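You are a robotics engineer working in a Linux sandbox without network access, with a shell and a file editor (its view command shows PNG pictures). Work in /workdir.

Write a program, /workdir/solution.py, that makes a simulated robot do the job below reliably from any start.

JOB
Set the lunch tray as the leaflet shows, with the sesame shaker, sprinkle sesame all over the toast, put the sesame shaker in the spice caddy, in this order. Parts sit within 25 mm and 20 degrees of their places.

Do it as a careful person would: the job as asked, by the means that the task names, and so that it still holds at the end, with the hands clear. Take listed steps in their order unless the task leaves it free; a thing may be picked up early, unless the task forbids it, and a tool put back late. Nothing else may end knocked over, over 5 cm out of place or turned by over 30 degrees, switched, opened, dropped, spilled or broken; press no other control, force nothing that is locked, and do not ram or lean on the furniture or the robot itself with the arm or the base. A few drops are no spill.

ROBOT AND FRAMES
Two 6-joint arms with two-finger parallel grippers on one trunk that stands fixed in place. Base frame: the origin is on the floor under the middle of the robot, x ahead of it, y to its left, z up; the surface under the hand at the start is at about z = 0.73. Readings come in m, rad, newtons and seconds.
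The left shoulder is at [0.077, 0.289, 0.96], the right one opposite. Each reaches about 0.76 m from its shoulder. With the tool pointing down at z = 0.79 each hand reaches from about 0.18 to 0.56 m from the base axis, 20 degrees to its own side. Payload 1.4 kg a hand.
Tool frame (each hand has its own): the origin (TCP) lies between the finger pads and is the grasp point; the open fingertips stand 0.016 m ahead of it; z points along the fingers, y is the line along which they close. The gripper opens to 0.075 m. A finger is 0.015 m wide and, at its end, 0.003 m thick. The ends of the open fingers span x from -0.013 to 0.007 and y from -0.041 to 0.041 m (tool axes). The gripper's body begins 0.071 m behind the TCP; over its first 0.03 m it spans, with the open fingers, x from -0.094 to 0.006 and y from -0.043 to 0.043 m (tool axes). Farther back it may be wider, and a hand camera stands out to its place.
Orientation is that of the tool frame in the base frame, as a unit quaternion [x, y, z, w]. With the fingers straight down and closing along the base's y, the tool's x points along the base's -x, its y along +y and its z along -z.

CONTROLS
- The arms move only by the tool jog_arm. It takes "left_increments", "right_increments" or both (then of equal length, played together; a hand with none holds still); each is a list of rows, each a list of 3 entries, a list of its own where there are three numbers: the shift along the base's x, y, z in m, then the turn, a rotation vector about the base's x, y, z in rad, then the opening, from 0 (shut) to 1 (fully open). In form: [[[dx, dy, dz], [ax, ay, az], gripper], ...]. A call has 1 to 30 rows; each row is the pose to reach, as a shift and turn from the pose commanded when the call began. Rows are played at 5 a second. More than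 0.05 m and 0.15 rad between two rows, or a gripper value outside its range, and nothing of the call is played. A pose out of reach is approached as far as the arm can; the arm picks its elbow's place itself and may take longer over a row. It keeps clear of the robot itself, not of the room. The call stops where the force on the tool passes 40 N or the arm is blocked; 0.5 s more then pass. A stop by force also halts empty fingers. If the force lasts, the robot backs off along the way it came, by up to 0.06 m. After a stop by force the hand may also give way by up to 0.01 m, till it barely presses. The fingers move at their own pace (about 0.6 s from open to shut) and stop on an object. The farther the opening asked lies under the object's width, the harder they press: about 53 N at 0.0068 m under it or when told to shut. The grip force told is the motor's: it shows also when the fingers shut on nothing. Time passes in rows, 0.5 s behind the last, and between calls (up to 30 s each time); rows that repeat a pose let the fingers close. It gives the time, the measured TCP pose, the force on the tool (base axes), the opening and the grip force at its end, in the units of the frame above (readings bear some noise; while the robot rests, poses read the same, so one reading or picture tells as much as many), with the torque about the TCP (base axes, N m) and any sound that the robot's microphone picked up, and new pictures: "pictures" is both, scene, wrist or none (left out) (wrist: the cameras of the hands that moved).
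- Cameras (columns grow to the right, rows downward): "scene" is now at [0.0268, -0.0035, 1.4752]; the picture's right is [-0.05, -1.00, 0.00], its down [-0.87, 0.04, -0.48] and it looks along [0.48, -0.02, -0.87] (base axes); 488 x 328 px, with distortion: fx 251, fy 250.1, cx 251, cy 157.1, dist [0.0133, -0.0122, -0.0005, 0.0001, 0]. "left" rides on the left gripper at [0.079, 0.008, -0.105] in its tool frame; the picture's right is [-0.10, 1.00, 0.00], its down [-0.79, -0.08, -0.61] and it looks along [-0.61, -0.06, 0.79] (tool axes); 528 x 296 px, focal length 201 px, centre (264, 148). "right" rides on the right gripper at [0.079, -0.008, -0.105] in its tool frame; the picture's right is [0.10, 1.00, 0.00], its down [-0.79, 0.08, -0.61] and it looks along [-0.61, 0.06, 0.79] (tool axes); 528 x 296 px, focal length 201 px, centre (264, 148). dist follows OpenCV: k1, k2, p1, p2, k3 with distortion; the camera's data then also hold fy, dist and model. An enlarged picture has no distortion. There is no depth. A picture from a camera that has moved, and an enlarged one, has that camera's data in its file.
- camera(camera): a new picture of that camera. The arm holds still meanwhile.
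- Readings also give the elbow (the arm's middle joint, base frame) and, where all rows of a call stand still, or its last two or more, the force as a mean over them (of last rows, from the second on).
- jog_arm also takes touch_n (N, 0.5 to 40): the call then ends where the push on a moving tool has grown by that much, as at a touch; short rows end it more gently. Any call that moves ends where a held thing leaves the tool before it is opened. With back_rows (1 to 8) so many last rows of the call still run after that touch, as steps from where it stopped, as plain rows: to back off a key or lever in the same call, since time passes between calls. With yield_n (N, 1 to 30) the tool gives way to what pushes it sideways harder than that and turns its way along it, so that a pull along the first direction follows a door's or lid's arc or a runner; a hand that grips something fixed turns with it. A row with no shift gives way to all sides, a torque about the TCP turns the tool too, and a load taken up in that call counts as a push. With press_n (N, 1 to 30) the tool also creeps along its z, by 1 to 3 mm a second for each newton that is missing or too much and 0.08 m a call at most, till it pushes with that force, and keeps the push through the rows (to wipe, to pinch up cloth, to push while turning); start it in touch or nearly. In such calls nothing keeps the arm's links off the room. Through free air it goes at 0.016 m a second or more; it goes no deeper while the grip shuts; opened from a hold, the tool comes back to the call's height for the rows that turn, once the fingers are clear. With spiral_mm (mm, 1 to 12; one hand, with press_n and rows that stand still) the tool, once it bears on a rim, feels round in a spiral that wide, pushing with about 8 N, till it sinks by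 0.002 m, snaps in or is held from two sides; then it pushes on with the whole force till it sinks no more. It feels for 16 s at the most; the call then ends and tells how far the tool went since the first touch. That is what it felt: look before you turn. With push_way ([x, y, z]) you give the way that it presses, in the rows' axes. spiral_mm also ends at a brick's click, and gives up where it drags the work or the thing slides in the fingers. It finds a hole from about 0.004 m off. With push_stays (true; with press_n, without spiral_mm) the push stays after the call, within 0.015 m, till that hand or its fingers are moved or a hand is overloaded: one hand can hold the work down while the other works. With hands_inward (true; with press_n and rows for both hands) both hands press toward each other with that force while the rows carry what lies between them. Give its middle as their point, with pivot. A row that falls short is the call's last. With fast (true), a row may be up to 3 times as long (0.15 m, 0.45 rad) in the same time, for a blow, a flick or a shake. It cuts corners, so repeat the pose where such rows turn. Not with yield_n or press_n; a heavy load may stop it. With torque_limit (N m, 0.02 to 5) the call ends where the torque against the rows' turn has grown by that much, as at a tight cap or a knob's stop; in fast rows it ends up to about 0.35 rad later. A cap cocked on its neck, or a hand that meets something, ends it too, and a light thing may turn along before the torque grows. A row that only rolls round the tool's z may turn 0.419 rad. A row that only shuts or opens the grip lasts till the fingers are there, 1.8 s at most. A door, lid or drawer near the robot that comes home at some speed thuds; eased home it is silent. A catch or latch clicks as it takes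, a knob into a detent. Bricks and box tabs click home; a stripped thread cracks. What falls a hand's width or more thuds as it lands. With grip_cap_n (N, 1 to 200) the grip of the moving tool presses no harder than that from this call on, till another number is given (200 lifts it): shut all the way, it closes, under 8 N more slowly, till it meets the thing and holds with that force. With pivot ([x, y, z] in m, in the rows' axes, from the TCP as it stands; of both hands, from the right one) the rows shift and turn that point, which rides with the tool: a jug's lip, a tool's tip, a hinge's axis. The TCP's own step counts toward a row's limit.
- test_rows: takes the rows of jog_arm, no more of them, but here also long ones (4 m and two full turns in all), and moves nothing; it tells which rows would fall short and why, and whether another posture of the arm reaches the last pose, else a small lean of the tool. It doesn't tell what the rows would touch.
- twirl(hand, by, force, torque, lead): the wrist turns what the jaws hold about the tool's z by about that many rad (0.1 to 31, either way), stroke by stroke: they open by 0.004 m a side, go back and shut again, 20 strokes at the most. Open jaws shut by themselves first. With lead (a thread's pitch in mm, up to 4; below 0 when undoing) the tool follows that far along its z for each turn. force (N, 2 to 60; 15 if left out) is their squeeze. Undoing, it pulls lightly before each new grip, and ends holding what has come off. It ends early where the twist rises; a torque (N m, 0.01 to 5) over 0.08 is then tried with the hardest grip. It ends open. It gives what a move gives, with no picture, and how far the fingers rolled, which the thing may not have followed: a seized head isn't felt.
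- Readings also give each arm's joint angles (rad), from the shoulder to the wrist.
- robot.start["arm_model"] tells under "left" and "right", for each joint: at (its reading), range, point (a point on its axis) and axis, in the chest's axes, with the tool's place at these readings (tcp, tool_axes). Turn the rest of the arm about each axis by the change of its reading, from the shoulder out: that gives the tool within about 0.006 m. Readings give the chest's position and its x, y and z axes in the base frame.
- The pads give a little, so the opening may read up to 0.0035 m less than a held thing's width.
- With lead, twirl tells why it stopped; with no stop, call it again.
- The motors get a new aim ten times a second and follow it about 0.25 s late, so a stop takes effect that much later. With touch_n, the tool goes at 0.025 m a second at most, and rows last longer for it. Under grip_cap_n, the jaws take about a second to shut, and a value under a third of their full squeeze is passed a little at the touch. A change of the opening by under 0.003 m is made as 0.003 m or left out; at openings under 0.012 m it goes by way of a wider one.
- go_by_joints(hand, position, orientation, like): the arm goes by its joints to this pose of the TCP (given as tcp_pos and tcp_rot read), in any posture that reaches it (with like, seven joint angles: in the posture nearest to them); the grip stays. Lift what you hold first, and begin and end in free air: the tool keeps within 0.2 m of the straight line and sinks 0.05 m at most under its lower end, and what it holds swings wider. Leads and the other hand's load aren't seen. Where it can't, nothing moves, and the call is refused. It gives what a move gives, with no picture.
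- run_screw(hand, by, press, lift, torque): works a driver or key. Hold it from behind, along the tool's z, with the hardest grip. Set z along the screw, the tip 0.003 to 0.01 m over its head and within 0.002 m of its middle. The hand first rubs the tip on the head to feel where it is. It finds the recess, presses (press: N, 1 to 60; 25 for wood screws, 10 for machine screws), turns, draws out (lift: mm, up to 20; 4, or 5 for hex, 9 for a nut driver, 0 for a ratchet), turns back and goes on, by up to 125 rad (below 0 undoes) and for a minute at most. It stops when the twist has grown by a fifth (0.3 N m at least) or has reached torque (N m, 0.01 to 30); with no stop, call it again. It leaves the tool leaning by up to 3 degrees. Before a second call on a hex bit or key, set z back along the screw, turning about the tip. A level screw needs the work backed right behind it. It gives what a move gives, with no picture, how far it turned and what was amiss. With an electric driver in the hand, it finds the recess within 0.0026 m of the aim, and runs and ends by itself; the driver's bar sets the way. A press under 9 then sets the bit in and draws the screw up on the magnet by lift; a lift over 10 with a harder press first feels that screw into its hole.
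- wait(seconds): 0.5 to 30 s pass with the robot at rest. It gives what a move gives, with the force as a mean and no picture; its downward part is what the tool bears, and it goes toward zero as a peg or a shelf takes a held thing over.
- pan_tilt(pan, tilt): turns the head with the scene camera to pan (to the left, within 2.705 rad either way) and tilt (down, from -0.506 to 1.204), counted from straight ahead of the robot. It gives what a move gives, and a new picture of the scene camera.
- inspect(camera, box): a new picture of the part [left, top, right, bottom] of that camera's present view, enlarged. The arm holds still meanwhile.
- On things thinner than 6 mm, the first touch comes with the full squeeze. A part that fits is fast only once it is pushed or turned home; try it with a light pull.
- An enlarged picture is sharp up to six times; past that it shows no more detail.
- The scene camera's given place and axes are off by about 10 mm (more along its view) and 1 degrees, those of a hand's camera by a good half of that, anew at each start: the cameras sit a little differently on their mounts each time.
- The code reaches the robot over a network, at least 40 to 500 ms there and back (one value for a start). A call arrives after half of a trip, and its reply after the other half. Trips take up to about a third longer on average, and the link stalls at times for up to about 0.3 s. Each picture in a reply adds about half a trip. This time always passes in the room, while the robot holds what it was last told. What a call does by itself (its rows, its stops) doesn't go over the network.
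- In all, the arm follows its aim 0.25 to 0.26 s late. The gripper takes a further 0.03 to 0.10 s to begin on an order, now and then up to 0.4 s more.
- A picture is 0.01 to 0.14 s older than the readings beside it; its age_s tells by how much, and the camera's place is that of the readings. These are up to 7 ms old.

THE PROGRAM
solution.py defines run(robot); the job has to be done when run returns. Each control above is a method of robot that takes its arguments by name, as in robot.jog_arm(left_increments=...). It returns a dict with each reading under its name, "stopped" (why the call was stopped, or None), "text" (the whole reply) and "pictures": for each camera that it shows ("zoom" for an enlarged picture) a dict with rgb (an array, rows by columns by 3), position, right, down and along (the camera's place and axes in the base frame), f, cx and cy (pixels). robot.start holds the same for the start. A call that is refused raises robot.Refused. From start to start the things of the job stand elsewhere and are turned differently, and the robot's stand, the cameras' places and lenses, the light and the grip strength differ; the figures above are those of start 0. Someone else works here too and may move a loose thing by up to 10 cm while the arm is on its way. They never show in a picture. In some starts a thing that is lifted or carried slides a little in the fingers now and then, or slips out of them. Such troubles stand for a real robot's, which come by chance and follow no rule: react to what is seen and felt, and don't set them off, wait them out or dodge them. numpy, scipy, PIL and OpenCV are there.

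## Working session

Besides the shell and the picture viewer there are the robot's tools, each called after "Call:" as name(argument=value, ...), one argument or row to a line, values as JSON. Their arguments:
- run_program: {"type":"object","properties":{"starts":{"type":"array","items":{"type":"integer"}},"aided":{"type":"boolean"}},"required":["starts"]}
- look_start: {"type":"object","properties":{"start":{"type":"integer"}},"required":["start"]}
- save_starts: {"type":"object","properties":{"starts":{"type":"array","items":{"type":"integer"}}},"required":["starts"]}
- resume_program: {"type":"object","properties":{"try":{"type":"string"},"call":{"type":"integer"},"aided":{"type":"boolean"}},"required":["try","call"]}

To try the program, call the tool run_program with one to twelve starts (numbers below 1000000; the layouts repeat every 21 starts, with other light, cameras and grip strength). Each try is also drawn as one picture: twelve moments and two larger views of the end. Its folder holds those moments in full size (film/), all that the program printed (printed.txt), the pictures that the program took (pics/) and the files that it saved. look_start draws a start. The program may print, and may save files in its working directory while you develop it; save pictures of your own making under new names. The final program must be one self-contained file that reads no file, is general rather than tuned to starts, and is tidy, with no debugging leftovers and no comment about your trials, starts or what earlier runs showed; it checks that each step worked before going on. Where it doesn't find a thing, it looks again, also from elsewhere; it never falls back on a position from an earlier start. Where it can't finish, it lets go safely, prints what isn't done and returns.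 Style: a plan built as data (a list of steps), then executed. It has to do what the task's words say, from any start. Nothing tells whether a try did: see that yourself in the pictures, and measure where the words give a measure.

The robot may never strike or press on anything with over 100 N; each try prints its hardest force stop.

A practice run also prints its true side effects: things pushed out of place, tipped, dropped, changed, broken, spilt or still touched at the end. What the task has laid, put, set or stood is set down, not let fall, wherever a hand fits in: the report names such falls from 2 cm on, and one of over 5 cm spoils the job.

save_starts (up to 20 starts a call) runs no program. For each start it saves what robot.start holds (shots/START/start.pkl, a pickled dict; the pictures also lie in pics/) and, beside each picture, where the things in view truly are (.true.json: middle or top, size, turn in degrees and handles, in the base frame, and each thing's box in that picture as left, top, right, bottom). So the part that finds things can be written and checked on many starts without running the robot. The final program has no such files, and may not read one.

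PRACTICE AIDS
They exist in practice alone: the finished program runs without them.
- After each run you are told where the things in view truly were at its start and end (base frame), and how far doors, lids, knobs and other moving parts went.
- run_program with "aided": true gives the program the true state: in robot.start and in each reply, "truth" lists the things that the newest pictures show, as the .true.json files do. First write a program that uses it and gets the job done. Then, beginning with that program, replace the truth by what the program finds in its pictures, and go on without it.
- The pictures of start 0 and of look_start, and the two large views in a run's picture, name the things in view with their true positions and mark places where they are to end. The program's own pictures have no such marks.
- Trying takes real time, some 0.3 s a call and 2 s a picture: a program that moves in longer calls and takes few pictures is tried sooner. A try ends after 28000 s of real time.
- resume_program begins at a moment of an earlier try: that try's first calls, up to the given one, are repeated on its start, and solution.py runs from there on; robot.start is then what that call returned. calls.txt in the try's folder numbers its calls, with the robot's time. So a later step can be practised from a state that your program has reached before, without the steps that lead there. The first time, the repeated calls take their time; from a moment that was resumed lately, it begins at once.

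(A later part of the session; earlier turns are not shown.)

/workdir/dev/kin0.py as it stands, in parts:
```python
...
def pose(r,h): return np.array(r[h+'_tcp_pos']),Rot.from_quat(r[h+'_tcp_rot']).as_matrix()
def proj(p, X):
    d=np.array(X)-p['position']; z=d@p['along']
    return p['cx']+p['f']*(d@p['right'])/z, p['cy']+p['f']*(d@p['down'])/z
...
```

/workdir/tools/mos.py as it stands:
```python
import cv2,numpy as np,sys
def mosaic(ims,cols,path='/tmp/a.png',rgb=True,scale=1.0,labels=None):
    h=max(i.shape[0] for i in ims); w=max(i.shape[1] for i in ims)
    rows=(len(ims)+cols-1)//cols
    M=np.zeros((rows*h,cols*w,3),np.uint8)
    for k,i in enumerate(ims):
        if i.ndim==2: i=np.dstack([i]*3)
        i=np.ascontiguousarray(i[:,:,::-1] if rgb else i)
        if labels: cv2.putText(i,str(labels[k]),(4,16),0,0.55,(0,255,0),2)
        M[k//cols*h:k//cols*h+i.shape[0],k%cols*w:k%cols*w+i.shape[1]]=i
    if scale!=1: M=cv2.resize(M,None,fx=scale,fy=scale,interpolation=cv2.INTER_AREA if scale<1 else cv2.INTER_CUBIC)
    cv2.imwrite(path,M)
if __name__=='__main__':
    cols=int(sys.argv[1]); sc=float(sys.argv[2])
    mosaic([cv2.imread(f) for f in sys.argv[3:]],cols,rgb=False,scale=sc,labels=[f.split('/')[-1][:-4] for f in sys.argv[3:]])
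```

View /tmp/a.png

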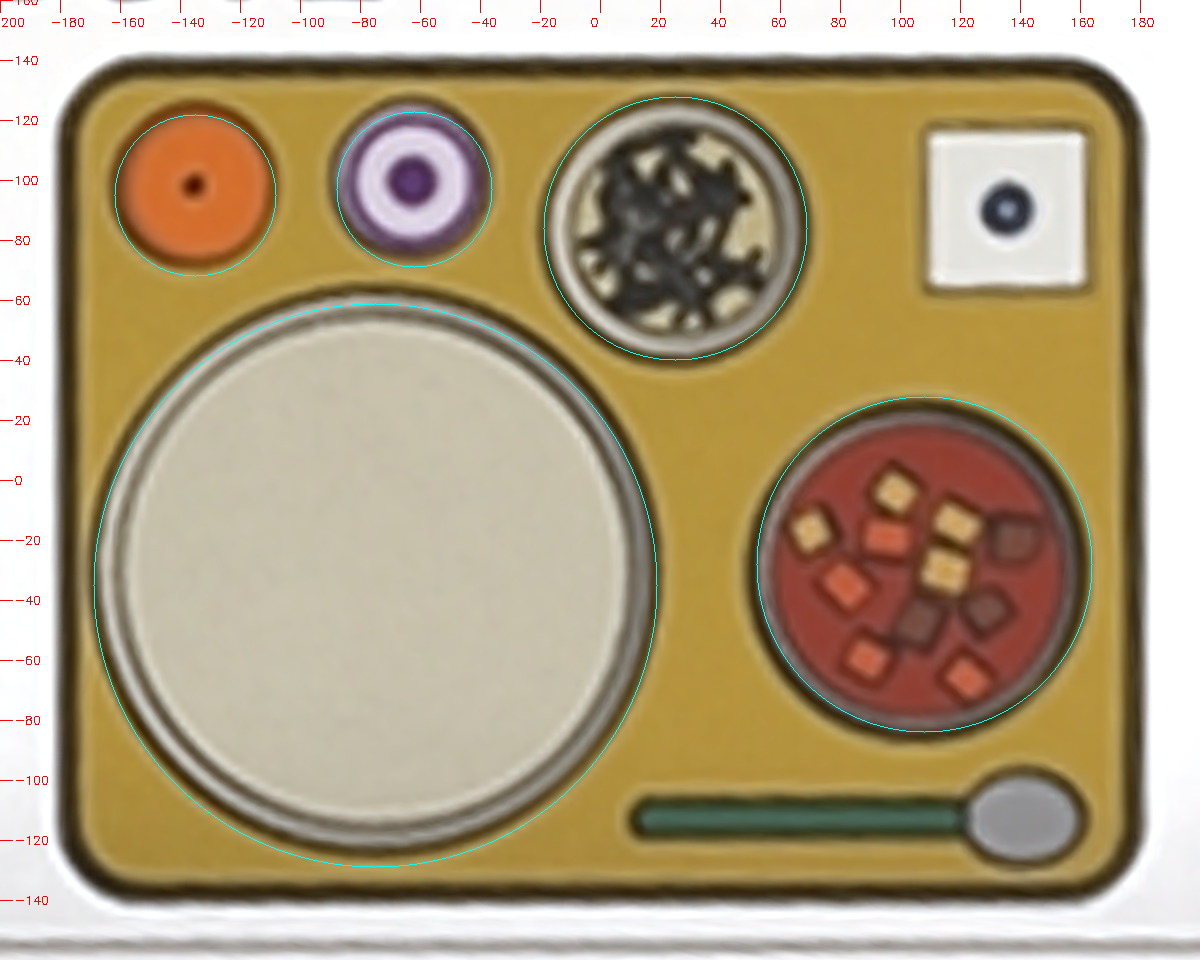

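```bash
cd /workdir
cat > /tmp/col.py <<'EOF'
import sys; sys.path[:0]=['dev','tools']
from kin0 import *; from mos import mosaic
def stitch(tiles,f=780.):
    box=np.array([[-p['cx']/p['f'],-p['cy']/p['f'],(p['rgb'].shape[1]-p['cx'])/p['f'],(p['rgb'].shape[0]-p['cy'])/p['f']] for p in tiles])*f
    lo=box[:,:2].min(0); size=(box[:,2:].max(0)-lo).astype(int)
    out=np.zeros((size[1],size[0],3),np.uint8)
    for p in tiles:
        k=f/p['f']; M=np.array([[k,0,k*(0.5-p['cx'])-lo[0]-0.5],[0,k,k*(0.5-p['cy'])-lo[1]-0.5]])
        cv2.warpAffine(p['rgb'],M,tuple(size),out,cv2.INTER_LINEAR,cv2.BORDER_TRANSPARENT)
    return dict(tiles[0],rgb=out,f=f,cx=-lo[0],cy=-lo[1])
if __name__=='__main__':
  ims=[]
  for i in range(10):
    o=pickle.load(open(f'runs/007_start{i}/survey.pkl','rb'))
    p=stitch([z['pictures']['zoom'] for z in o['tiles']]); ims.append(p['rgb'])
    T=o['T']
    def col(p,X,r=3):
        u,v=proj(p,X); c=np.median(p['rgb'][int(v)-r:int(v)+r+1,int(u)-r:int(u)+r+1].reshape(-1,3),0); return '%3d %.2f %.2f |'%(c[0],c[1]/c[0],c[2]/c[0])
    c=np.array(T['lunch tray']['centre'])
    s=col(p,c+[0.05,0.24,0],20)+col(p,c,20)+col(p,T['mandarin']['centre'])+col(p,T['caddy']['top'],6)+col(p,c+[0.36,0.1,0.05],30)
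    for h,r in (o['wrist'][1],o['wrist'][10]):
        w=r['pictures'][h]; s+='  '+col(w,c+[-0.03,0,0],8)
    print(i,s)
  mosaic([ims[5],ims[6]],1)
EOF
python3 /tmp/col.py
```

```text
0 157 0.71 0.44 |206 0.81 0.30 | 90 0.63 0.36 | 74 0.69 0.49 |215 0.94 0.87 |  243 0.81 0.30 |  217 0.83 0.32 |
1 132 0.69 0.41 |169 0.80 0.28 |170 0.48 0.06 | 68 0.68 0.46 |174 0.90 0.78 |  201 0.83 0.30 |  238 0.80 0.29 |
2 136 0.68 0.40 |206 0.80 0.29 |227 0.49 0.05 | 83 0.69 0.48 |200 0.92 0.82 |  205 0.80 0.27 |  199 0.79 0.28 |
3 152 0.73 0.45 |221 0.85 0.32 |222 0.53 0.11 | 78 0.73 0.51 |223 0.97 0.90 |  229 0.85 0.32 |  255 0.85 0.33 |
4 160 0.68 0.41 |239 0.82 0.31 |136 0.65 0.38 |123 0.63 0.40 |235 0.93 0.84 |  255 0.80 0.29 |  224 0.79 0.28 |
5 159 0.68 0.39 |176 0.78 0.27 |116 0.45 0.09 | 67 0.79 0.55 |206 0.88 0.72 |  158 0.77 0.28 |  192 0.79 0.28 |
6 159 0.70 0.41 |206 0.81 0.28 |209 0.50 0.13 |102 0.68 0.43 |218 0.93 0.83 |  248 0.81 0.28 |  229 0.82 0.29 |
7 148 0.71 0.42 |181 0.82 0.28 |180 0.51 0.13 | 87 0.69 0.45 |182 0.94 0.80 |  198 0.82 0.29 |  207 0.82 0.30 |
8 135 0.68 0.41 |212 0.79 0.28 |115 0.63 0.33 | 89 0.67 0.45 |194 0.91 0.78 |  210 0.79 0.27 |  206 0.81 0.30 |
9 113 0.65 0.37 |181 0.77 0.26 |209 0.48 0.10 | 77 0.64 0.40 |169 0.88 0.76 |  177 0.79 0.25 |  207 0.78 0.27 |
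```

View /tmp/a.png

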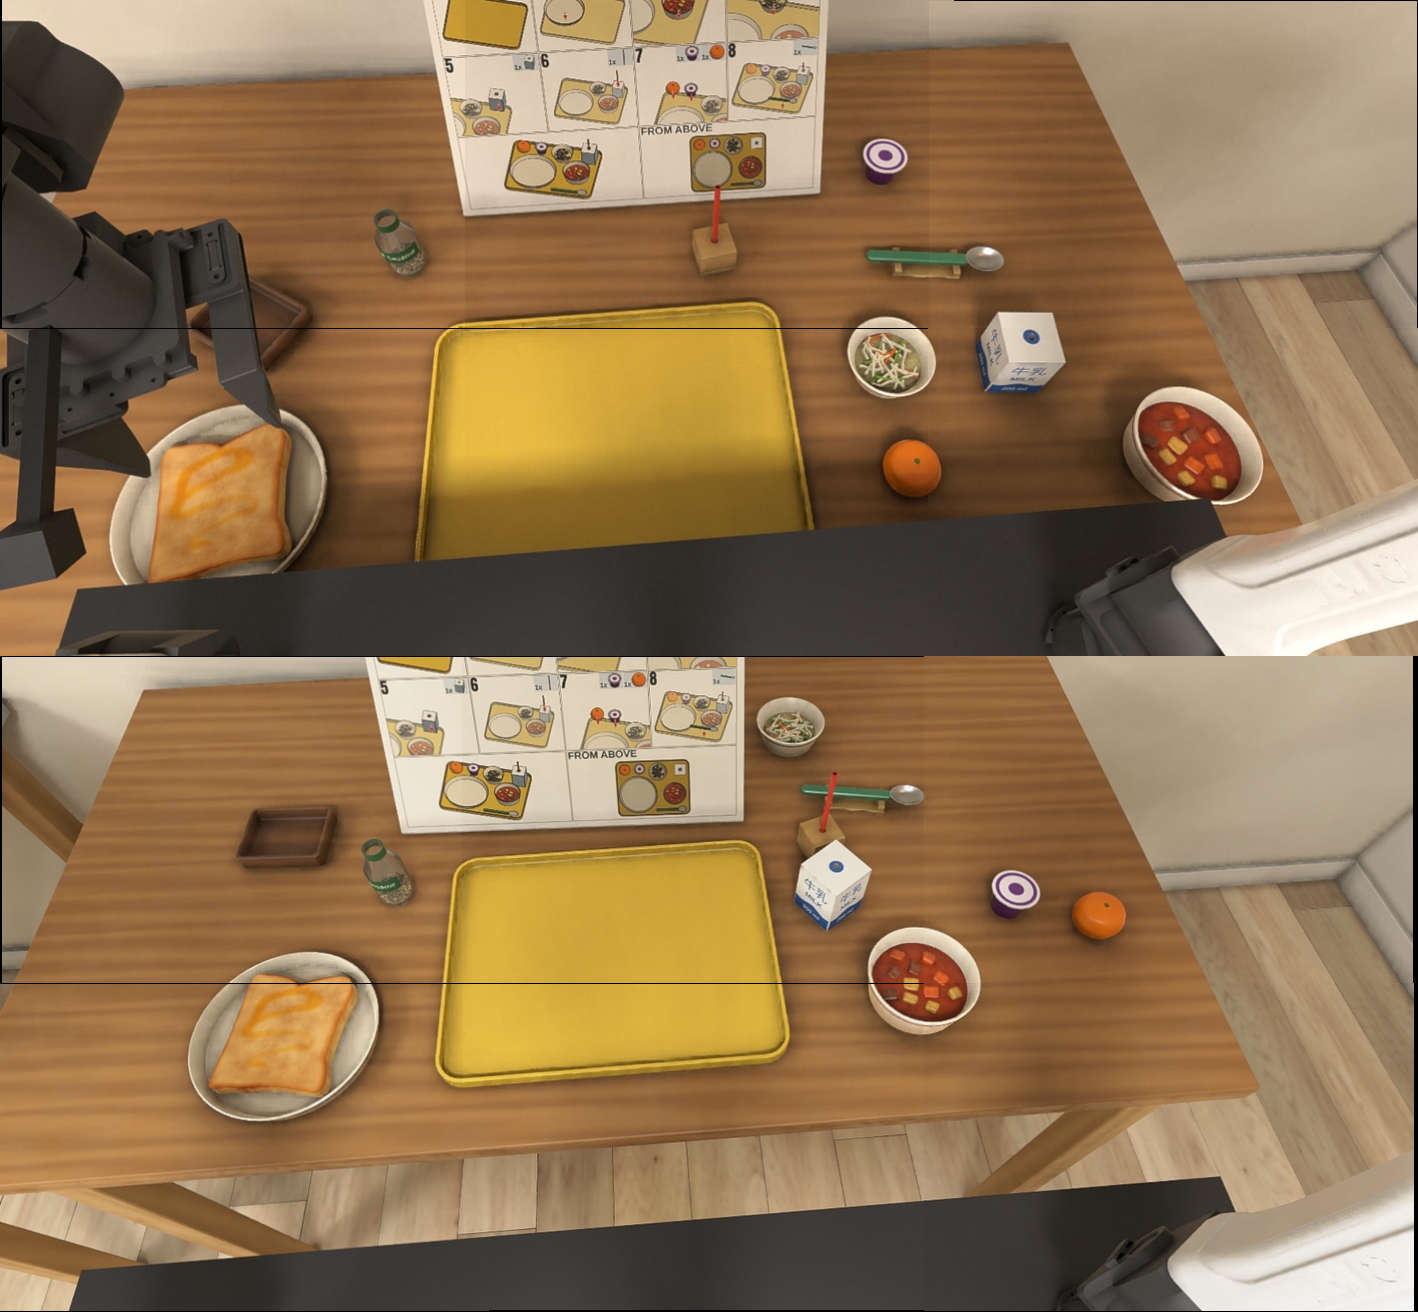

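```bash
cd /workdir; mkdir -p src; cat > src/a_base.py <<'EOF'
"""Sets a school lunch tray as its leaflet shows, sprinkles sesame on the toast, stows the shaker."""
import cv2
import numpy as np
from scipy.spatial.transform import Rotation

# ---------------------------------------------------------------- geometry

TABLE = 0.73
UP = np.array([0.0, 0.0, 1.0])
DOWN = np.diag([-1.0, 1.0, -1.0])
SIDE = {"left": 1.0, "right": -1.0}


def turn(vector):
    return Rotation.from_rotvec(vector).as_matrix()


def rotvec(matrix):
    return Rotation.from_matrix(matrix).as_rotvec()


def about(axis, angle):
    """Rotation matrices about the x (0), y (1) or z (2) axis, for one angle or an array of them."""
    angle = np.asarray(angle, float)
    m = np.zeros(angle.shape + (3, 3))
    i, j = (axis + 1) % 3, (axis + 2) % 3
    m[..., axis, axis] = 1.0
    m[..., i, i] = m[..., j, j] = np.cos(angle)
    m[..., j, i] = np.sin(angle)
    m[..., i, j] = -np.sin(angle)
    return m


def frame(position=(0.0, 0.0, 0.0), rotation=np.eye(3)):
    """Homogeneous transforms, for one pose or arrays of them."""
    position, rotation = np.asarray(position, float), np.asarray(rotation, float)
    m = np.zeros(np.broadcast_shapes(position.shape[:-1], rotation.shape[:-2]) + (4, 4))
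    m[..., :3, :3], m[..., :3, 3], m[..., 3, 3] = rotation, position, 1.0
    return m


def inverse(pose):
    back = np.swapaxes(pose[..., :3, :3], -1, -2)
    return frame(-(back @ pose[..., :3, 3:])[..., 0], back)


def apply(pose, points):
    return np.asarray(points) @ np.swapaxes(pose[..., :3, :3], -1, -2) + (
        pose[..., None, :3, 3] if pose.ndim > 2 else pose[:3, 3])


def shifted(pose, vector):
    return frame(pose[..., :3, 3] + vector, pose[..., :3, :3])


def nudged(pose, twist):
    """The pose shifted by twist[:3] and turned about its own origin by twist[3:] (base axes)."""
    return frame(pose[:3, 3] + twist[:3], turn(twist[3:]) @ pose[:3, :3])


def gap(start, end):
    """The twist that nudges start onto end."""
    return np.r_[end[:3, 3] - start[:3, 3], rotvec(end[:3, :3] @ start[:3, :3].T)]


def yaw_of(pose):
    return np.arctan2(pose[1, 0], pose[0, 0])


def wrap(angle, period=2 * np.pi):
    return (angle + period / 2) % period - period / 2


def unit(vector):
    return vector / np.linalg.norm(vector, axis=-1, keepdims=True)


def ramp(value, low, high):
    return np.clip((value - low) / (high - low), 0.0, 1.0)


def circle(radius, z, count=72, x=0.0):
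    a = np.arange(count) * 2 * np.pi / count
    return np.c_[x + radius * np.cos(a), radius * np.sin(a), np.full(count, z)]


def lathe(*profile):
    return np.vstack([circle(radius, z) for radius, z in profile])


def oblong(half_x, half_y, corner, z, x=0.0):
    """Points round a rectangle with rounded corners."""
    a = np.linspace(0, np.pi / 2, 7)
    arc = np.c_[half_x - corner + corner * np.cos(a), half_y - corner + corner * np.sin(a)]
    t = np.linspace(0, 1, 6, endpoint=False)
    quarter = np.vstack([arc, np.c_[t * (half_x - corner), np.full(6, half_y)],
                         np.c_[np.full(6, half_x), t * (half_y - corner)]])
    flat = np.vstack([quarter * sign for sign in ((1, 1), (-1, 1), (-1, -1), (1, -1))])
    return np.c_[flat[:, 0] + x, flat[:, 1], np.full(len(flat), z)]


def grid(xs, ys, zs):
    return np.stack(np.meshgrid(xs, ys, zs), -1).reshape(-1, 3).astype(float)

EOF
cat > src/b_things.py <<'EOF'

# ---------------------------------------------------------------- the things

TRAY_FLOOR = 0.004
HANDLE_X = -0.0195


class Shape:
    """What a thing looks like, in its own frame (origin under its middle).

    outlines: (colour, points) whose convex hull is seen as an edge of that colour.
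    probes:   (colour, weight, points at one height) that tell it from everything else.
    period:   the turn after which it looks the same; None for round things.
    """

    def __init__(self, outlines, probes, period=None, needs=0.5, hides=True):
        self.outlines, self.probes, self.period, self.needs, self.hides = outlines, probes, period, needs, hides
        self.points = np.vstack([points for _, points in outlines])


def disc(radius, z):
    return lathe(*[(r, z) for r in np.linspace(0.2, 1, 5) * radius])


def line(x0, x1, y, z):
    return grid(np.linspace(x0, x1, 40), np.atleast_1d(y), [z])


SHAPES = {
    "tray": Shape(
        [("yellow", np.vstack([oblong(0.180, 0.140, 0.025, 0.016), oblong(0.178, 0.138, 0.023, 0.0)]))],
        [("yellow", 1.0, oblong(0.174, 0.134, 0.02, 0.016)), ("yellow", -1.0, oblong(0.190, 0.150, 0.03, 0.016))],
        np.pi, needs=0.4, hides=False),
    "leaflet": Shape(
        [("pale", np.vstack([grid([-0.21, 0.21], [0.0], [0.0]), grid([-0.21, 0.21], [0.12], [0.265])]))],
        [("pale", 0.5, line(-0.2, 0.2, 0.008, 0.0)), ("pale", -0.5, line(-0.2, 0.2, -0.008, 0.0)),
         ("pale", 0.5, grid([-0.203, 0.203], [0.02], [0.044])), ("pale", -0.5, grid([-0.218, 0.218], [0.02], [0.044]))],
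        2 * np.pi),
    "plate": Shape(
        [("pale", lathe((0.094, 0.020), (0.089, 0.002)))],
        [("pale", 1.0, circle(0.090, 0.020)), ("pale", -1.0, circle(0.104, 0.012))], needs=0.45),
    "bowl": Shape(
        [("pale", lathe((0.056, 0.057), (0.049, 0.020), (0.032, 0.0)))],
        [("pale", 0.5, circle(0.054, 0.057)), ("red", 0.5, disc(0.036, 0.042)), ("pale", -0.5, circle(0.066, 0.05))]),
    "salad": Shape(
        [("pale", lathe((0.044, 0.035), (0.035, 0.005)))],
        [("pale", 1.0, circle(0.041, 0.035)), ("pale", -0.8, circle(0.053, 0.03)), ("red", -1.0, disc(0.03, 0.035)),
         ("blue", -3.0, disc(0.035, 0.035))]),
    "milk": Shape(
        [("carton", np.vstack([oblong(0.027, 0.027, 0.001, z) for z in (0.0, 0.072)])), ("blue", circle(0.009, 0.072))],
        [("blue", 0.5, circle(0.0065, 0.072)), ("pale", 0.3, circle(0.014, 0.072)), ("blue", -0.3, circle(0.014, 0.072)),
         ("pale", 0.3, oblong(0.024, 0.024, 0.001, 0.072)), ("pale", -0.3, oblong(0.031, 0.031, 0.001, 0.072))],
        np.pi / 2),
    "mandarin": Shape(
        [("orange", lathe((0.012, 0.040), (0.0215, 0.036), (0.0255, 0.030), (0.027, 0.020), (0.0255, 0.010),
                          (0.0215, 0.004), (0.012, 0.0)))],
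        [("orange", 1.0, disc(0.022, 0.022)), ("orange", -1.0, circle(0.036, 0.022))]),
    "jelly": Shape(
        [("cup", lathe((0.026, 0.0335), (0.018, 0.0))), ("purple", circle(0.0085, 0.0335))],
        [("purple", 0.4, disc(0.006, 0.034)), ("pale", 0.3, circle(0.013, 0.034)), ("purple", -0.3, circle(0.013, 0.034)),
         ("purple", 0.3, circle(0.0195, 0.034))]),
    "spoon": Shape(
        [("green", np.vstack([oblong(0.056, 0.0065, 0.004, z, HANDLE_X) for z in (0.001, 0.007)])),
         ("pale", circle(0.016, 0.007) * [1.25, 1, 1] + [0.0555, 0, 0])],
        [("green", 0.7, line(-0.07, 0.03, 0.0, 0.005)), ("green", -0.7, line(-0.07, 0.03, [-0.014, 0.014], 0.005)),
         ("pale", 0.3, disc(0.012, 0.005) + [0.056, 0, 0])],
        2 * np.pi, hides=False),
    "straw": Shape(
        [("red", lathe((0.003, 0.032), (0.003, 0.125)))],
        [probe for z in np.linspace(0.04, 0.12, 6)
         for probe in (("red", 1 / 6, circle(0.0005, z)), ("red", -1 / 6, circle(0.011, z)))]
        + [("red", -0.3, circle(0.0005, 0.14))],
        needs=0.4),
    "shaker": Shape(
        [("green", lathe((0.0115, 0.086), (0.0115, 0.078)))],
        [("green", 0.8, circle(0.010, 0.083)), ("green", -1.5, circle(0.019, 0.084)), ("pale", 0.4, disc(0.014, 0.012))],
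        needs=0.4, hides=False),
    "caddy": Shape(
        [("dark", np.vstack([oblong(0.050, 0.040, 0.008, z) for z in (0.0, 0.021)]))],
        [("dark", 0.5, oblong(0.044, 0.034, 0.006, 0.012)), ("dark", 0.5, oblong(0.025, 0.018, 0.006, 0.012)),
         ("dark", -1.0, oblong(0.062, 0.052, 0.012, 0.012))],
        np.pi, needs=0.4),
}

EOF
cat > src/c_vision.py <<'EOF'

# ---------------------------------------------------------------- pictures

TRAY_HUE = np.array([1.0, 0.81, 0.29])


class View:
    """A picture with its pinhole camera; the camera's frame has x right, y down and z along."""

    def __init__(self, picture, gains=(1.0, 1.0, 1.0), pose=None):
        self.rgb = picture["rgb"].astype(np.float32) * np.float32(gains)
        self.given = frame(picture["position"], Rotation.from_matrix(
            np.c_[picture["right"], picture["down"], picture["along"]]).as_matrix())
        self.pose = self.given if pose is None else pose
        self.f, self.centre = picture["f"], np.array([picture["cx"], picture["cy"]]) - 0.5
        self.size = np.array(self.rgb.shape[1::-1])
        self.blocked = np.zeros(self.rgb.shape[:2], np.float32)
        self.layers = {}

    def local(self, points):
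        return (np.asarray(points) - self.pose[:3, 3]) @ self.pose[:3, :3]

    def project(self, points):
        p = self.local(points)
        return self.f * p[..., :2] / np.maximum(p[..., 2:], 1e-3) + self.centre

    def rays(self, pixels):
        p = (np.asarray(pixels, float) - self.centre) / self.f
        return unit(np.concatenate([p, np.ones_like(p[..., :1])], -1) @ self.pose[:3, :3].T)

    def on_level(self, pixels, z):
        rays = self.rays(pixels)
        return self.pose[:3, 3] + rays * ((z - self.pose[2, 3]) / rays[..., 2:])

    def mask(self, points, margin=0):
        """Where the convex hull of the points lies in the picture."""
        mask = np.zeros(self.rgb.shape[:2], np.uint8)
        points = points[self.local(points)[:, 2] > 0.01]
        if len(points) > 2:
            hull = cv2.convexHull(np.round(self.project(points)).astype(np.int32))
            cv2.fillConvexPoly(mask, hull, 1)
            if margin:
                cv2.polylines(mask, [hull], True, 1, 2 * margin)
        return mask.astype(np.float32)

    def block(self, points, margin=3):
        self.blocked = np.maximum(self.blocked, self.mask(points, margin))

    def layer(self, colour):
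        """How much each pixel is of that colour, from 0 to 1."""
        if not self.layers:
            r, g, b = np.moveaxis(cv2.GaussianBlur(self.rgb, (0, 0), 0.6) + 3.0, -1, 0)
            gr, br = g / r, b / r
            wood = (abs(gr - 0.70) < 0.05) & (abs(br - 0.42) < 0.08)
            level = np.median(r[wood]) if wood.mean() > 0.02 else 150.0
            near = [cv2.blur(x.astype(np.float32), (int(self.f / 4), int(self.f / 4))) for x in (wood * r, wood)]
            shade = r * (near[1] + 0.02) / (near[0] + 0.02 * level)
            m = self.layers
            m["blue"] = ramp(br, 1.1, 1.4) * ramp(gr, 0.95, 1.1) * ramp(b / g, 1.05, 1.2) * ramp(b, 30, 50)
            m["purple"] = ramp(b / g, 1.12, 1.35) * ramp(gr, 0.95, 0.82) * ramp(br, 0.7, 0.9)
            m["green"] = ramp(gr, 0.92, 1.2) * ramp(g / b, 1.1, 1.25)
            m["pale"] = ramp(br, 0.53, 0.72) * ramp(r / level, 0.4, 0.55) * ramp(gr, 0.72, 0.8) * (1 - m["green"])
            m["yellow"] = ramp(gr - br, 0.37, 0.47) * ramp(gr, 0.70, 0.75) * ramp(gr, 1.0, 0.92)
            m["orange"] = ramp(gr, 0.63, 0.56) * ramp(br, 0.32, 0.22) * ramp(gr - br, 0.17, 0.25)
            m["red"] = ramp(gr, 0.56, 0.42) * ramp(gr - br, 0.27, 0.19) * ramp(br, 0.7, 0.55)
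            m["dark"] = ramp(shade, 0.85, 0.65) * ramp(gr, 0.88, 0.8) * ramp(gr, 0.45, 0.52) * ramp(br, 0.2, 0.27)
            m["carton"] = np.minimum(m["pale"] + m["blue"], 1)
            m["cup"] = np.minimum(m["pale"] + m["purple"], 1)
        return self.layers[colour]

    def plan_view(self, image, z, corner, shape, cell):
        """The image as it would lie on the level z: rows along the base's y, columns along its x."""
        k = np.array([[self.f, 0, self.centre[0]], [0, self.f, self.centre[1]], [0, 0, 1]])
        plane = np.c_[[cell, 0, 0], [0, cell, 0], np.r_[corner, z] - self.pose[:3, 3]]
        return cv2.warpPerspective(image, k @ self.pose[:3, :3].T @ plane, tuple(shape),
                                   flags=cv2.INTER_LINEAR | cv2.WARP_INVERSE_MAP)


def sample(image, pixels, outside=0.0):
    pixels = np.asarray(pixels, np.float32)
    flat = pixels.reshape(-1, pixels.shape[-2], 2)
    values = cv2.remap(image, flat, None, cv2.INTER_LINEAR, borderValue=outside)
    return values.reshape(pixels.shape[:-1] + image.shape[2:])


def stitch(tiles):
    """One picture from enlarged parts of one camera's view."""
    f = tiles[0]["f"]
    spans = np.array([np.array([-t["cx"], -t["cy"], t["rgb"].shape[1] - t["cx"], t["rgb"].shape[0] - t["cy"]])
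                      * f / t["f"] for t in tiles])
    low = spans[:, :2].min(0)
    size = (spans[:, 2:].max(0) - low).astype(int)
    rgb = np.zeros((size[1], size[0], 3), np.uint8)
    for t in tiles:
        k = f / t["f"]
        move = np.array([[k, 0, k * (0.5 - t["cx"]) - low[0] - 0.5], [0, k, k * (0.5 - t["cy"]) - low[1] - 0.5]])
        cv2.warpAffine(t["rgb"], move, tuple(size), rgb, cv2.INTER_LINEAR, cv2.BORDER_TRANSPARENT)
    return dict(tiles[0], rgb=rgb, f=f, cx=-low[0], cy=-low[1])


def white_balance(picture):
    """Gains that give the tray its usual hue."""
    rgb = picture["rgb"].reshape(-1, 3).astype(float) + 1
    hue = rgb / rgb[:, :1]
    tray = (hue[:, 1] - hue[:, 2] > 0.44) & (abs(hue[:, 1] - 0.81) < 0.1) & (rgb[:, 0] > 100) & (rgb[:, 0] < 250)
    return TRAY_HUE / np.median(hue[tray], 0) if tray.sum() > 500 else np.ones(3)


def detect(view, name, low, high, z=TABLE, yaws=None, cell=0.0025):
    """The best upright pose of a thing with its middle between two corners, and how well it matches."""
    shape = SHAPES[name]
    reach = int(max(np.linalg.norm(points[:, :2], axis=1).max() for _, _, points in shape.probes) / cell) + 2
    corner = np.asarray(low) - reach * cell
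    size = ((np.asarray(high) - low) / cell).astype(int) + 2 * reach + 1
    plans = [view.plan_view(view.layer(colour) * (1 - view.blocked), z + points[0, 2], corner, size, cell)
             for colour, _, points in shape.probes]
    if yaws is None:
        yaws = [0.0] if shape.period is None else np.arange(0, shape.period, 2.0 / reach)
    best = (-1.0, None)
    for yaw in yaws:
        total = 0.0
        for plan, (_, weight, points) in zip(plans, shape.probes):
            cells = np.round(points @ about(2, yaw).T / cell).astype(int) + reach
            kernel = np.zeros((2 * reach + 1,) * 2, np.float32)
            np.add.at(kernel, (cells[:, 1], cells[:, 0]), weight / len(points))
            total = total + cv2.matchTemplate(plan, kernel, cv2.TM_CCORR)
        _, score, _, at = cv2.minMaxLoc(total)
        if score > best[0]:
            best = (score, frame(np.r_[low + np.array(at) * cell, z], about(2, yaw)))
    return best


def outline(view, points, spacing=5.0, most=70):
    """Points on the seen edge of a convex body, with their outward directions in the picture."""
    points = points[view.local(points)[:, 2] > 0.02]
    if len(points) < 3:
        return np.zeros((0, 3)), np.zeros((0, 2))
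    pixels = view.project(points)
    ring = cv2.convexHull(pixels.astype(np.float32), returnPoints=False).ravel()
    ahead = np.roll(ring, -1)
    steps = pixels[ahead] - pixels[ring]
    lengths = np.linalg.norm(steps, axis=1) + 1e-9
    ends = np.cumsum(lengths)
    along = np.linspace(0, ends[-1], int(np.clip(ends[-1] / spacing, 16, 1500)), endpoint=False)
    k = np.searchsorted(ends, along, "right")
    share = 1 - (ends[k] - along) / lengths[k]
    found = points[ring[k]] + share[:, None] * (points[ahead[k]] - points[ring[k]])
    normals = steps[k] @ [[0, -1], [1, 0]] / lengths[k, None]
    pixels = view.project(found)
    inside = np.flatnonzero(np.all((pixels > 4) & (pixels < view.size - 5), 1))
    inside = inside[::len(inside) // most + 1]
    return found[inside], normals[inside]


def visible_edges(view, poses, names):
    """(name, colour, points, normals) of each outline, without what the robot or a nearer thing hides."""
    edges, hidden = [], view.blocked
    order = sorted(poses, key=lambda n: np.inf if n == "tray" else np.linalg.norm(
        apply(poses[n], SHAPES[n].points).mean(0) - view.pose[:3, 3]))
    for name in order:
        for colour, points in SHAPES[name].outlines if name in names else []:
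            found, normals = outline(view, apply(poses[name], points))
            if len(found):
                free = sample(hidden, view.project(found)) < 0.5
                if free.sum() > 3:
                    edges.append((name, colour, found[free], normals[free]))
        if SHAPES[name].hides:
            hidden = np.maximum(hidden, view.mask(apply(poses[name], SHAPES[name].points), 2))
    return edges


def find_edges(view, colour, points, normals, reach):
    """How far out along each normal the colour ends (pixels), and how clearly."""
    steps = np.arange(-reach - 3, reach + 3.1, 0.5)
    pixels = view.project(points)
    profile = sample(view.layer(colour), pixels[:, None] + steps[:, None] * normals[:, None])
    drop = (profile[:, 1:-11] + profile[:, 3:-9] - profile[:, 9:-3] - profile[:, 11:-1]) / 2
    k = np.argmax(drop * np.exp(-0.5 * (steps[6:-6] / reach) ** 2), 1)
    offset, clarity = steps[6:-6][k], drop[np.arange(len(k)), k]
    fine = np.arange(-3, 3.1, 0.5)
    rgb = sample(view.rgb, pixels[:, None] + (offset[:, None] + fine)[..., None] * normals[:, None])
    change = rgb[:, -3:].mean(1) - rgb[:, :3].mean(1)
    slope = np.maximum(np.einsum("nkc,nc->nk", np.diff(rgb, axis=1), change), 0) ** 2
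    offset = offset + slope @ (fine[1:] - 0.25) / (slope.sum(1) + 1e-9)
    return offset, clarity * (sample(view.blocked, pixels + offset[:, None] * normals, 1.0) < 0.5)


def align(view, poses, span):
    """Turns the view's camera by up to span (rad) so that the known things lie on their edges."""
    edges = visible_edges(view, poses, [n for n in poses if n != "leaflet"])
    steps = np.linspace(-span, span, 2 * int(span / 0.012) + 1)
    turns = grid(steps, steps, steps[::3] - steps[::3].mean())
    matrices, score = turn(turns), -2.0 * np.sum((turns / span) ** 2, 1)
    for _, colour, points, normals in edges:
        p = view.local(points[::2]) @ matrices
        pixels = view.f * p[..., :2] / np.maximum(p[..., 2:], 1e-3) + view.centre
        layer = cv2.GaussianBlur(view.layer(colour), (0, 0), 1.5)
        seen = sample(view.blocked, pixels, 1.0) < 0.5
        score += (seen * (sample(layer, pixels - 3 * normals[::2]) - sample(layer, pixels + 3 * normals[::2]))).sum(1)
    view.pose = view.pose @ frame(rotation=matrices[np.argmax(score)])


def skew(vector):
    return np.cross(np.eye(3), vector)


def fit(view, poses, spreads, camera=None, reaches=(8, 5, 3, 2, 2)):
    """Moves the things, and the camera if it has a prior, till the outlines lie on the picture's edges.

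    spreads gives, for each thing to use, how far its pose may be off (a twist of standard deviations);
    camera is (expected pose, 6 x 6 covariance). Returns the new poses, the share of each outline that
    was found and the number of its points in view, and the information that the picture gave on the camera.
    """
    poses, first, names = dict(poses), dict(poses), list(spreads)
    column = {name: 6 + 6 * k for k, name in enumerate(names)}
    size = 6 + 6 * len(names)
    prior = np.diag(np.r_[np.zeros(6), np.concatenate([np.maximum(spreads[n], 1e-5) ** -2.0 for n in names])])
    expected, trust = (view.pose, np.eye(6) * 1e14) if camera is None else (camera[0], np.linalg.inv(camera[1]))
    for reach in reaches:
        blocks, seen = [], {name: np.zeros(2) for name in names}
        for name, colour, points, normals in visible_edges(view, poses, names):
            offset, clarity = find_edges(view, colour, points, normals, reach)
            seen[name] += np.sum((clarity > 0.25) & (abs(offset) < 1.5)), len(points)
            p = view.local(points)
            pull = view.f / p[:, 2:] * np.c_[normals, -np.sum(normals * p[:, :2], 1) / p[:, 2]] @ view.pose[:3, :3].T
            rows = np.zeros((len(points), size))
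            rows[:, :6] = -np.c_[pull, np.cross(points - view.pose[:3, 3], pull)]
            rows[:, column[name]:column[name] + 6] = np.c_[pull, np.cross(points - poses[name][:3, 3], pull)]
            blocks.append((rows, offset, ramp(clarity, 0.15, 0.45)))
        back = prior @ np.concatenate([np.zeros(6)] + [gap(poses[n], first[n]) for n in names])
        step = np.zeros(size)
        for scale in (reach, reach / 2, reach / 3, reach / 4):
            normal, right = prior.copy(), back.copy()
            for rows, offset, weight in blocks:
                weight = weight / (1 + ((offset - rows @ step) / max(scale, 0.7)) ** 2) ** 2
                mean, share = weight @ rows, 1 / (weight.sum() + 10.0)  # blur widens a whole outline alike
                normal += rows.T @ (rows * weight[:, None]) - share * np.outer(mean, mean)
                right += rows.T @ (offset * weight) - share * mean * (weight @ offset)
            shown = normal[:6, :6] - normal[:6, 6:] @ np.linalg.solve(normal[6:, 6:], normal[6:, :6])
            normal[:6, :6] += trust
            right[:6] += trust @ gap(view.pose, expected)
            step = np.linalg.solve(normal, right)
        view.pose = nudged(view.pose, step[:6])
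        for name in names:
            poses[name] = nudged(poses[name], step[column[name]:column[name] + 6])
    return poses, {name: (hits / max(count, 1), count) for name, (hits, count) in seen.items()}, shown

EOF
cat > tools/dv.py <<'EOF'
import sys,glob,pickle,time
sys.path[:0]=['/workdir/tools']
from mos import mosaic
import os
for _f in sorted(glob.glob('/workdir/src/*.py')): exec(compile(open(_f).read(),_f,'exec'))
np.set_printoptions(precision=3,suppress=True,linewidth=170)
NAMES={'tray':'lunch tray','plate':'toast plate','bowl':'goulash bowl','salad':'sprout salad dish','milk':'small milk pack','mandarin':'mandarin','jelly':'grape jelly cup','spoon':'school spoon','straw':'drinking straw','shaker':'sesame shaker','caddy':'caddy'}
def true_poses(T):
    P={}
    for k,n in NAMES.items():
        if n in T:
            t=T[n]; c=t.get('centre',t.get('top')); z=t['foot_top_z'][0] if 'foot_top_z' in t else 0.73
            P[k]=frame([c[0],c[1],z],about(2,np.radians(t['yaw'])))
    return P
def draw(view,poses,scale=1):
    im=np.clip(view.rgb,0,255).astype(np.uint8); im[view.blocked>0]//=2
    im=cv2.resize(im,None,fx=scale,fy=scale,interpolation=cv2.INTER_CUBIC)
    for name,col,pts,nrm in visible_edges(view,poses,list(poses)):
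        for u in view.project(pts): cv2.circle(im,tuple(np.round(((u+0.5)*scale-0.5)*16).astype(int)),16,(0,255,255),-1,cv2.LINE_AA,4)
    return im
EOF
cat > /tmp/t1.py <<'EOF'
exec(open('/workdir/tools/dv.py').read())
ims=[]
for i in range(10):
    o=pickle.load(open(f'runs/007_start{i}/survey.pkl','rb'))
    pic=stitch([z['pictures']['zoom'] for z in o['tiles']]); v=View(pic,white_balance(pic))
    v.blocked=cv2.dilate((pic['rgb'].max(2)==0).astype(np.float32),np.ones((5,5)))
    P=true_poses(o['T']); Q={}; t0=time.time(); s=''
    for n in SHAPES:
        z=TABLE+{'spoon':0.012,'straw':0.005}.get(n,0)
        yaws=np.arange(-0.5,0.5,0.025)-np.pi/2 if n=='leaflet' else None
        sc,p=detect(v,n,[0.15,-0.72],[0.85,0.6],z,yaws,cell=0.005 if n in('tray','leaflet') else 0.0025); Q[n]=p
        e=np.linalg.norm((p-P[n])[:2,3])*1000 if n in P else 0
        s+='%s %.2f%s '%(n[:3],sc,'!!%d'%e if e>35 else '')
    print(i,s,round(time.time()-t0,1))
    Q,seen,_=fit(v,Q,{n:np.array([.01,.01,0,0,0,0.2 if SHAPES[n].period else 0]) for n in Q if n!='leaflet'},(v.given,np.diag([1e-3,1e-3,0.015,0.02,0.02,1e-3])**2))
    ns=[n for n in P]; A=np.array([Q[n][:2,3] for n in ns]); B=np.array([P[n][:2,3] for n in ns])
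    M,_=cv2.estimateAffinePartial2D(A,B,method=cv2.LMEDS); k=np.hypot(*M[0,:2]); E=(A@M[:,:2].T+M[:,2]-B)*1000
    print('    scale %.4f'%k,gap(v.given,v.pose),' '.join('%.1f,%.1f(%.1f)'%(*e,seen[n][0]) for e,n in zip(E,ns)))
    ims.append(draw(v,Q))
mosaic([ims[0],ims[6]],1)
EOF
python3 /tmp/t1.py
```

```text
0 tra 0.90 lea 1.00 pla 0.96 bow 0.73 sal 0.95 mil 0.86 man 0.95 jel 0.92 spo 1.00 str 0.85 sha 0.61!!38 cad 0.92!!39  1.2
    scale 1.0034 [-0.    -0.     0.009  0.005  0.001 -0.   ] -0.3,1.6(0.9) 1.1,2.2(0.7) 0.6,1.4(1.0) 0.6,0.7(0.9) 0.1,-1.8(0.9) 0.5,0.1(1.0) 0.1,-2.7(0.9) 0.1,-0.3(0.8) -1.6,2.2(1.0) -0.5,-0.1(0.7) -0.8,-3.4(0.7)
1 tra 0.92 lea 1.00 pla 0.90 bow 0.79 sal 0.97 mil 0.83 man 0.93 jel 0.74 spo 1.00 str 0.86 sha 0.60 cad 0.89  1.2
    scale 0.9956 [ 0.    -0.    -0.007  0.    -0.002 -0.   ] 1.1,1.4(1.0) -0.1,0.3(0.8) -1.9,2.6(1.0) 0.1,0.4(0.9) -2.0,0.2(0.8) -1.0,1.8(1.0) 4.7,-3.1(0.9) 1.3,-0.8(0.7) 1.1,0.5(1.0) -1.2,1.2(0.8) -1.9,-4.6(0.8)
2 tra 0.87 lea 1.00 pla 0.94 bow 0.75 sal 0.96 mil 0.88 man 0.89 jel 0.92 spo 1.00 str 0.83 sha 0.61 cad 0.85  1.2
    scale 1.0000 [-0.     0.     0.01   0.001  0.005  0.   ] 0.7,-0.1(0.8) -1.2,0.3(0.8) -0.9,1.3(0.9) -0.0,0.4(1.0) 0.8,-0.4(0.9) -0.5,0.1(1.0) 1.7,-0.9(0.9) 1.0,-0.5(0.8) -1.8,0.6(1.0) -1.4,0.8(0.8) 1.6,-1.7(0.6)
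3 tra 0.98 lea 0.99 pla 0.91 bow 0.78 sal 0.96 mil 0.88 man 0.86 jel 0.88 spo 1.00 str 0.86 sha 0.52 cad 0.90  1.3
    scale 0.9951 [ 0.    -0.     0.004  0.004  0.003 -0.   ] -1.8,1.2(0.9) 1.0,-1.7(0.7) -1.0,1.9(1.0) 0.3,0.6(0.9) 1.4,-0.8(1.0) 0.1,0.2(1.0) 0.2,-1.4(0.9) 1.0,-0.6(0.9) -0.9,0.8(1.0) -0.3,-0.2(0.8) -2.6,-4.6(0.9)
4 tra 0.91 lea 0.99 pla 0.89 bow 0.71 sal 0.93 mil 0.78 man 0.58!!41 jel 0.81!!36 spo 1.00 str 0.85 sha 0.69!!658 cad 0.81!!37  1.2
    scale 0.9998 [ 0.     0.     0.003 -0.003  0.008  0.   ] -0.4,-0.8(1.0) 0.6,1.0(0.9) -0.9,-0.7(0.9) 0.5,-1.4(0.9) 0.6,-0.7(0.9) -0.3,2.0(0.9) 1.2,-0.0(0.9) 1.0,1.1(0.8) -2.2,-0.4(1.0) -118.5,-670.3(0.4) 10.0,13.7(0.4)
5 tra 0.61!!56 lea 1.00 pla 0.63 bow 0.74 sal 0.88 mil 0.82 man 0.99 jel 0.85 spo 1.00 str 0.87 sha 0.53 cad 0.62!!40  1.2
    scale 0.9958 [ 0.     0.    -0.006 -0.002 -0.001  0.   ] 40.5,-0.5(0.6) -0.7,-0.2(0.6) -0.6,2.5(0.8) -0.2,-0.2(0.8) -0.2,0.1(0.9) -0.6,-0.3(0.8) 2.1,-1.2(0.9) 1.3,-0.0(0.8) -1.2,-0.9(1.0) -0.1,0.2(0.7) 9.5,-43.4(0.3)
6 tra 0.96 lea 1.00 pla 0.94 bow 0.76 sal 0.86 mil 0.85 man 0.94 jel 0.88 spo 0.93 str 0.86 sha 0.55 cad 0.89  1.1
    scale 1.0006 [ 0.    -0.     0.002  0.002  0.002 -0.   ] -0.1,0.8(1.0) 1.1,1.3(0.8) -0.1,1.6(1.0) 0.1,-0.3(0.9) 1.2,0.7(1.0) -0.4,-1.8(1.0) 0.6,-1.1(0.9) 0.4,-0.5(0.7) -0.9,1.3(1.0) 0.1,0.6(0.7) -2.1,-2.5(0.8)
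7 tra 0.96 lea 1.00 pla 0.91 bow 0.73 sal 0.90 mil 0.72 man 0.97 jel 0.93 spo 1.00 str 0.84 sha 0.67 cad 0.83  1.1
    scale 1.0009 [-0.     0.    -0.    -0.002 -0.002  0.   ] 0.4,-0.4(0.8) -0.1,0.8(0.9) 0.1,-0.5(0.8) -1.3,0.1(1.0) -0.0,0.7(1.0) -0.1,-0.4(1.0) 0.2,-1.1(0.8) 1.0,0.5(0.7) -0.9,0.9(1.0) 0.7,-0.5(0.8) 5.8,-1.6(0.5)
8 tra 0.82 lea 1.00 pla 0.96 bow 0.74 sal 0.95 mil 0.84 man 0.96 jel 0.79!!41 spo 1.00 str 0.84!!36 sha 0.51 cad 0.90  1.1
    scale 1.0032 [-0.    -0.     0.012  0.003  0.004 -0.   ] -0.2,0.2(0.9) 0.3,1.2(0.8) 0.6,-0.1(1.0) 0.4,-0.5(0.9) 0.7,-1.4(0.9) -0.3,-0.3(1.0) -1.2,0.5(0.9) -0.1,1.2(0.8) -4.2,2.5(1.0) -0.0,-0.8(0.7) -3.9,-2.7(0.9)
9 tra 0.81 lea 0.98 pla 0.99 bow 0.77 sal 0.99 mil 0.89 man 0.96 jel 0.95 spo 1.00 str 0.86 sha 0.74 cad 0.86  1.2
    scale 1.0016 [-0.     0.     0.008  0.002  0.003  0.   ] 1.2,1.4(0.9) 0.9,1.3(1.0) -0.8,0.6(0.9) -0.3,0.1(0.9) 1.0,-1.1(1.0) -0.3,0.6(0.8) 0.1,-1.1(0.9) 1.6,-0.5(0.8) -2.5,1.0(1.0) 0.2,1.2(0.9) -1.1,-3.5(0.8)
```

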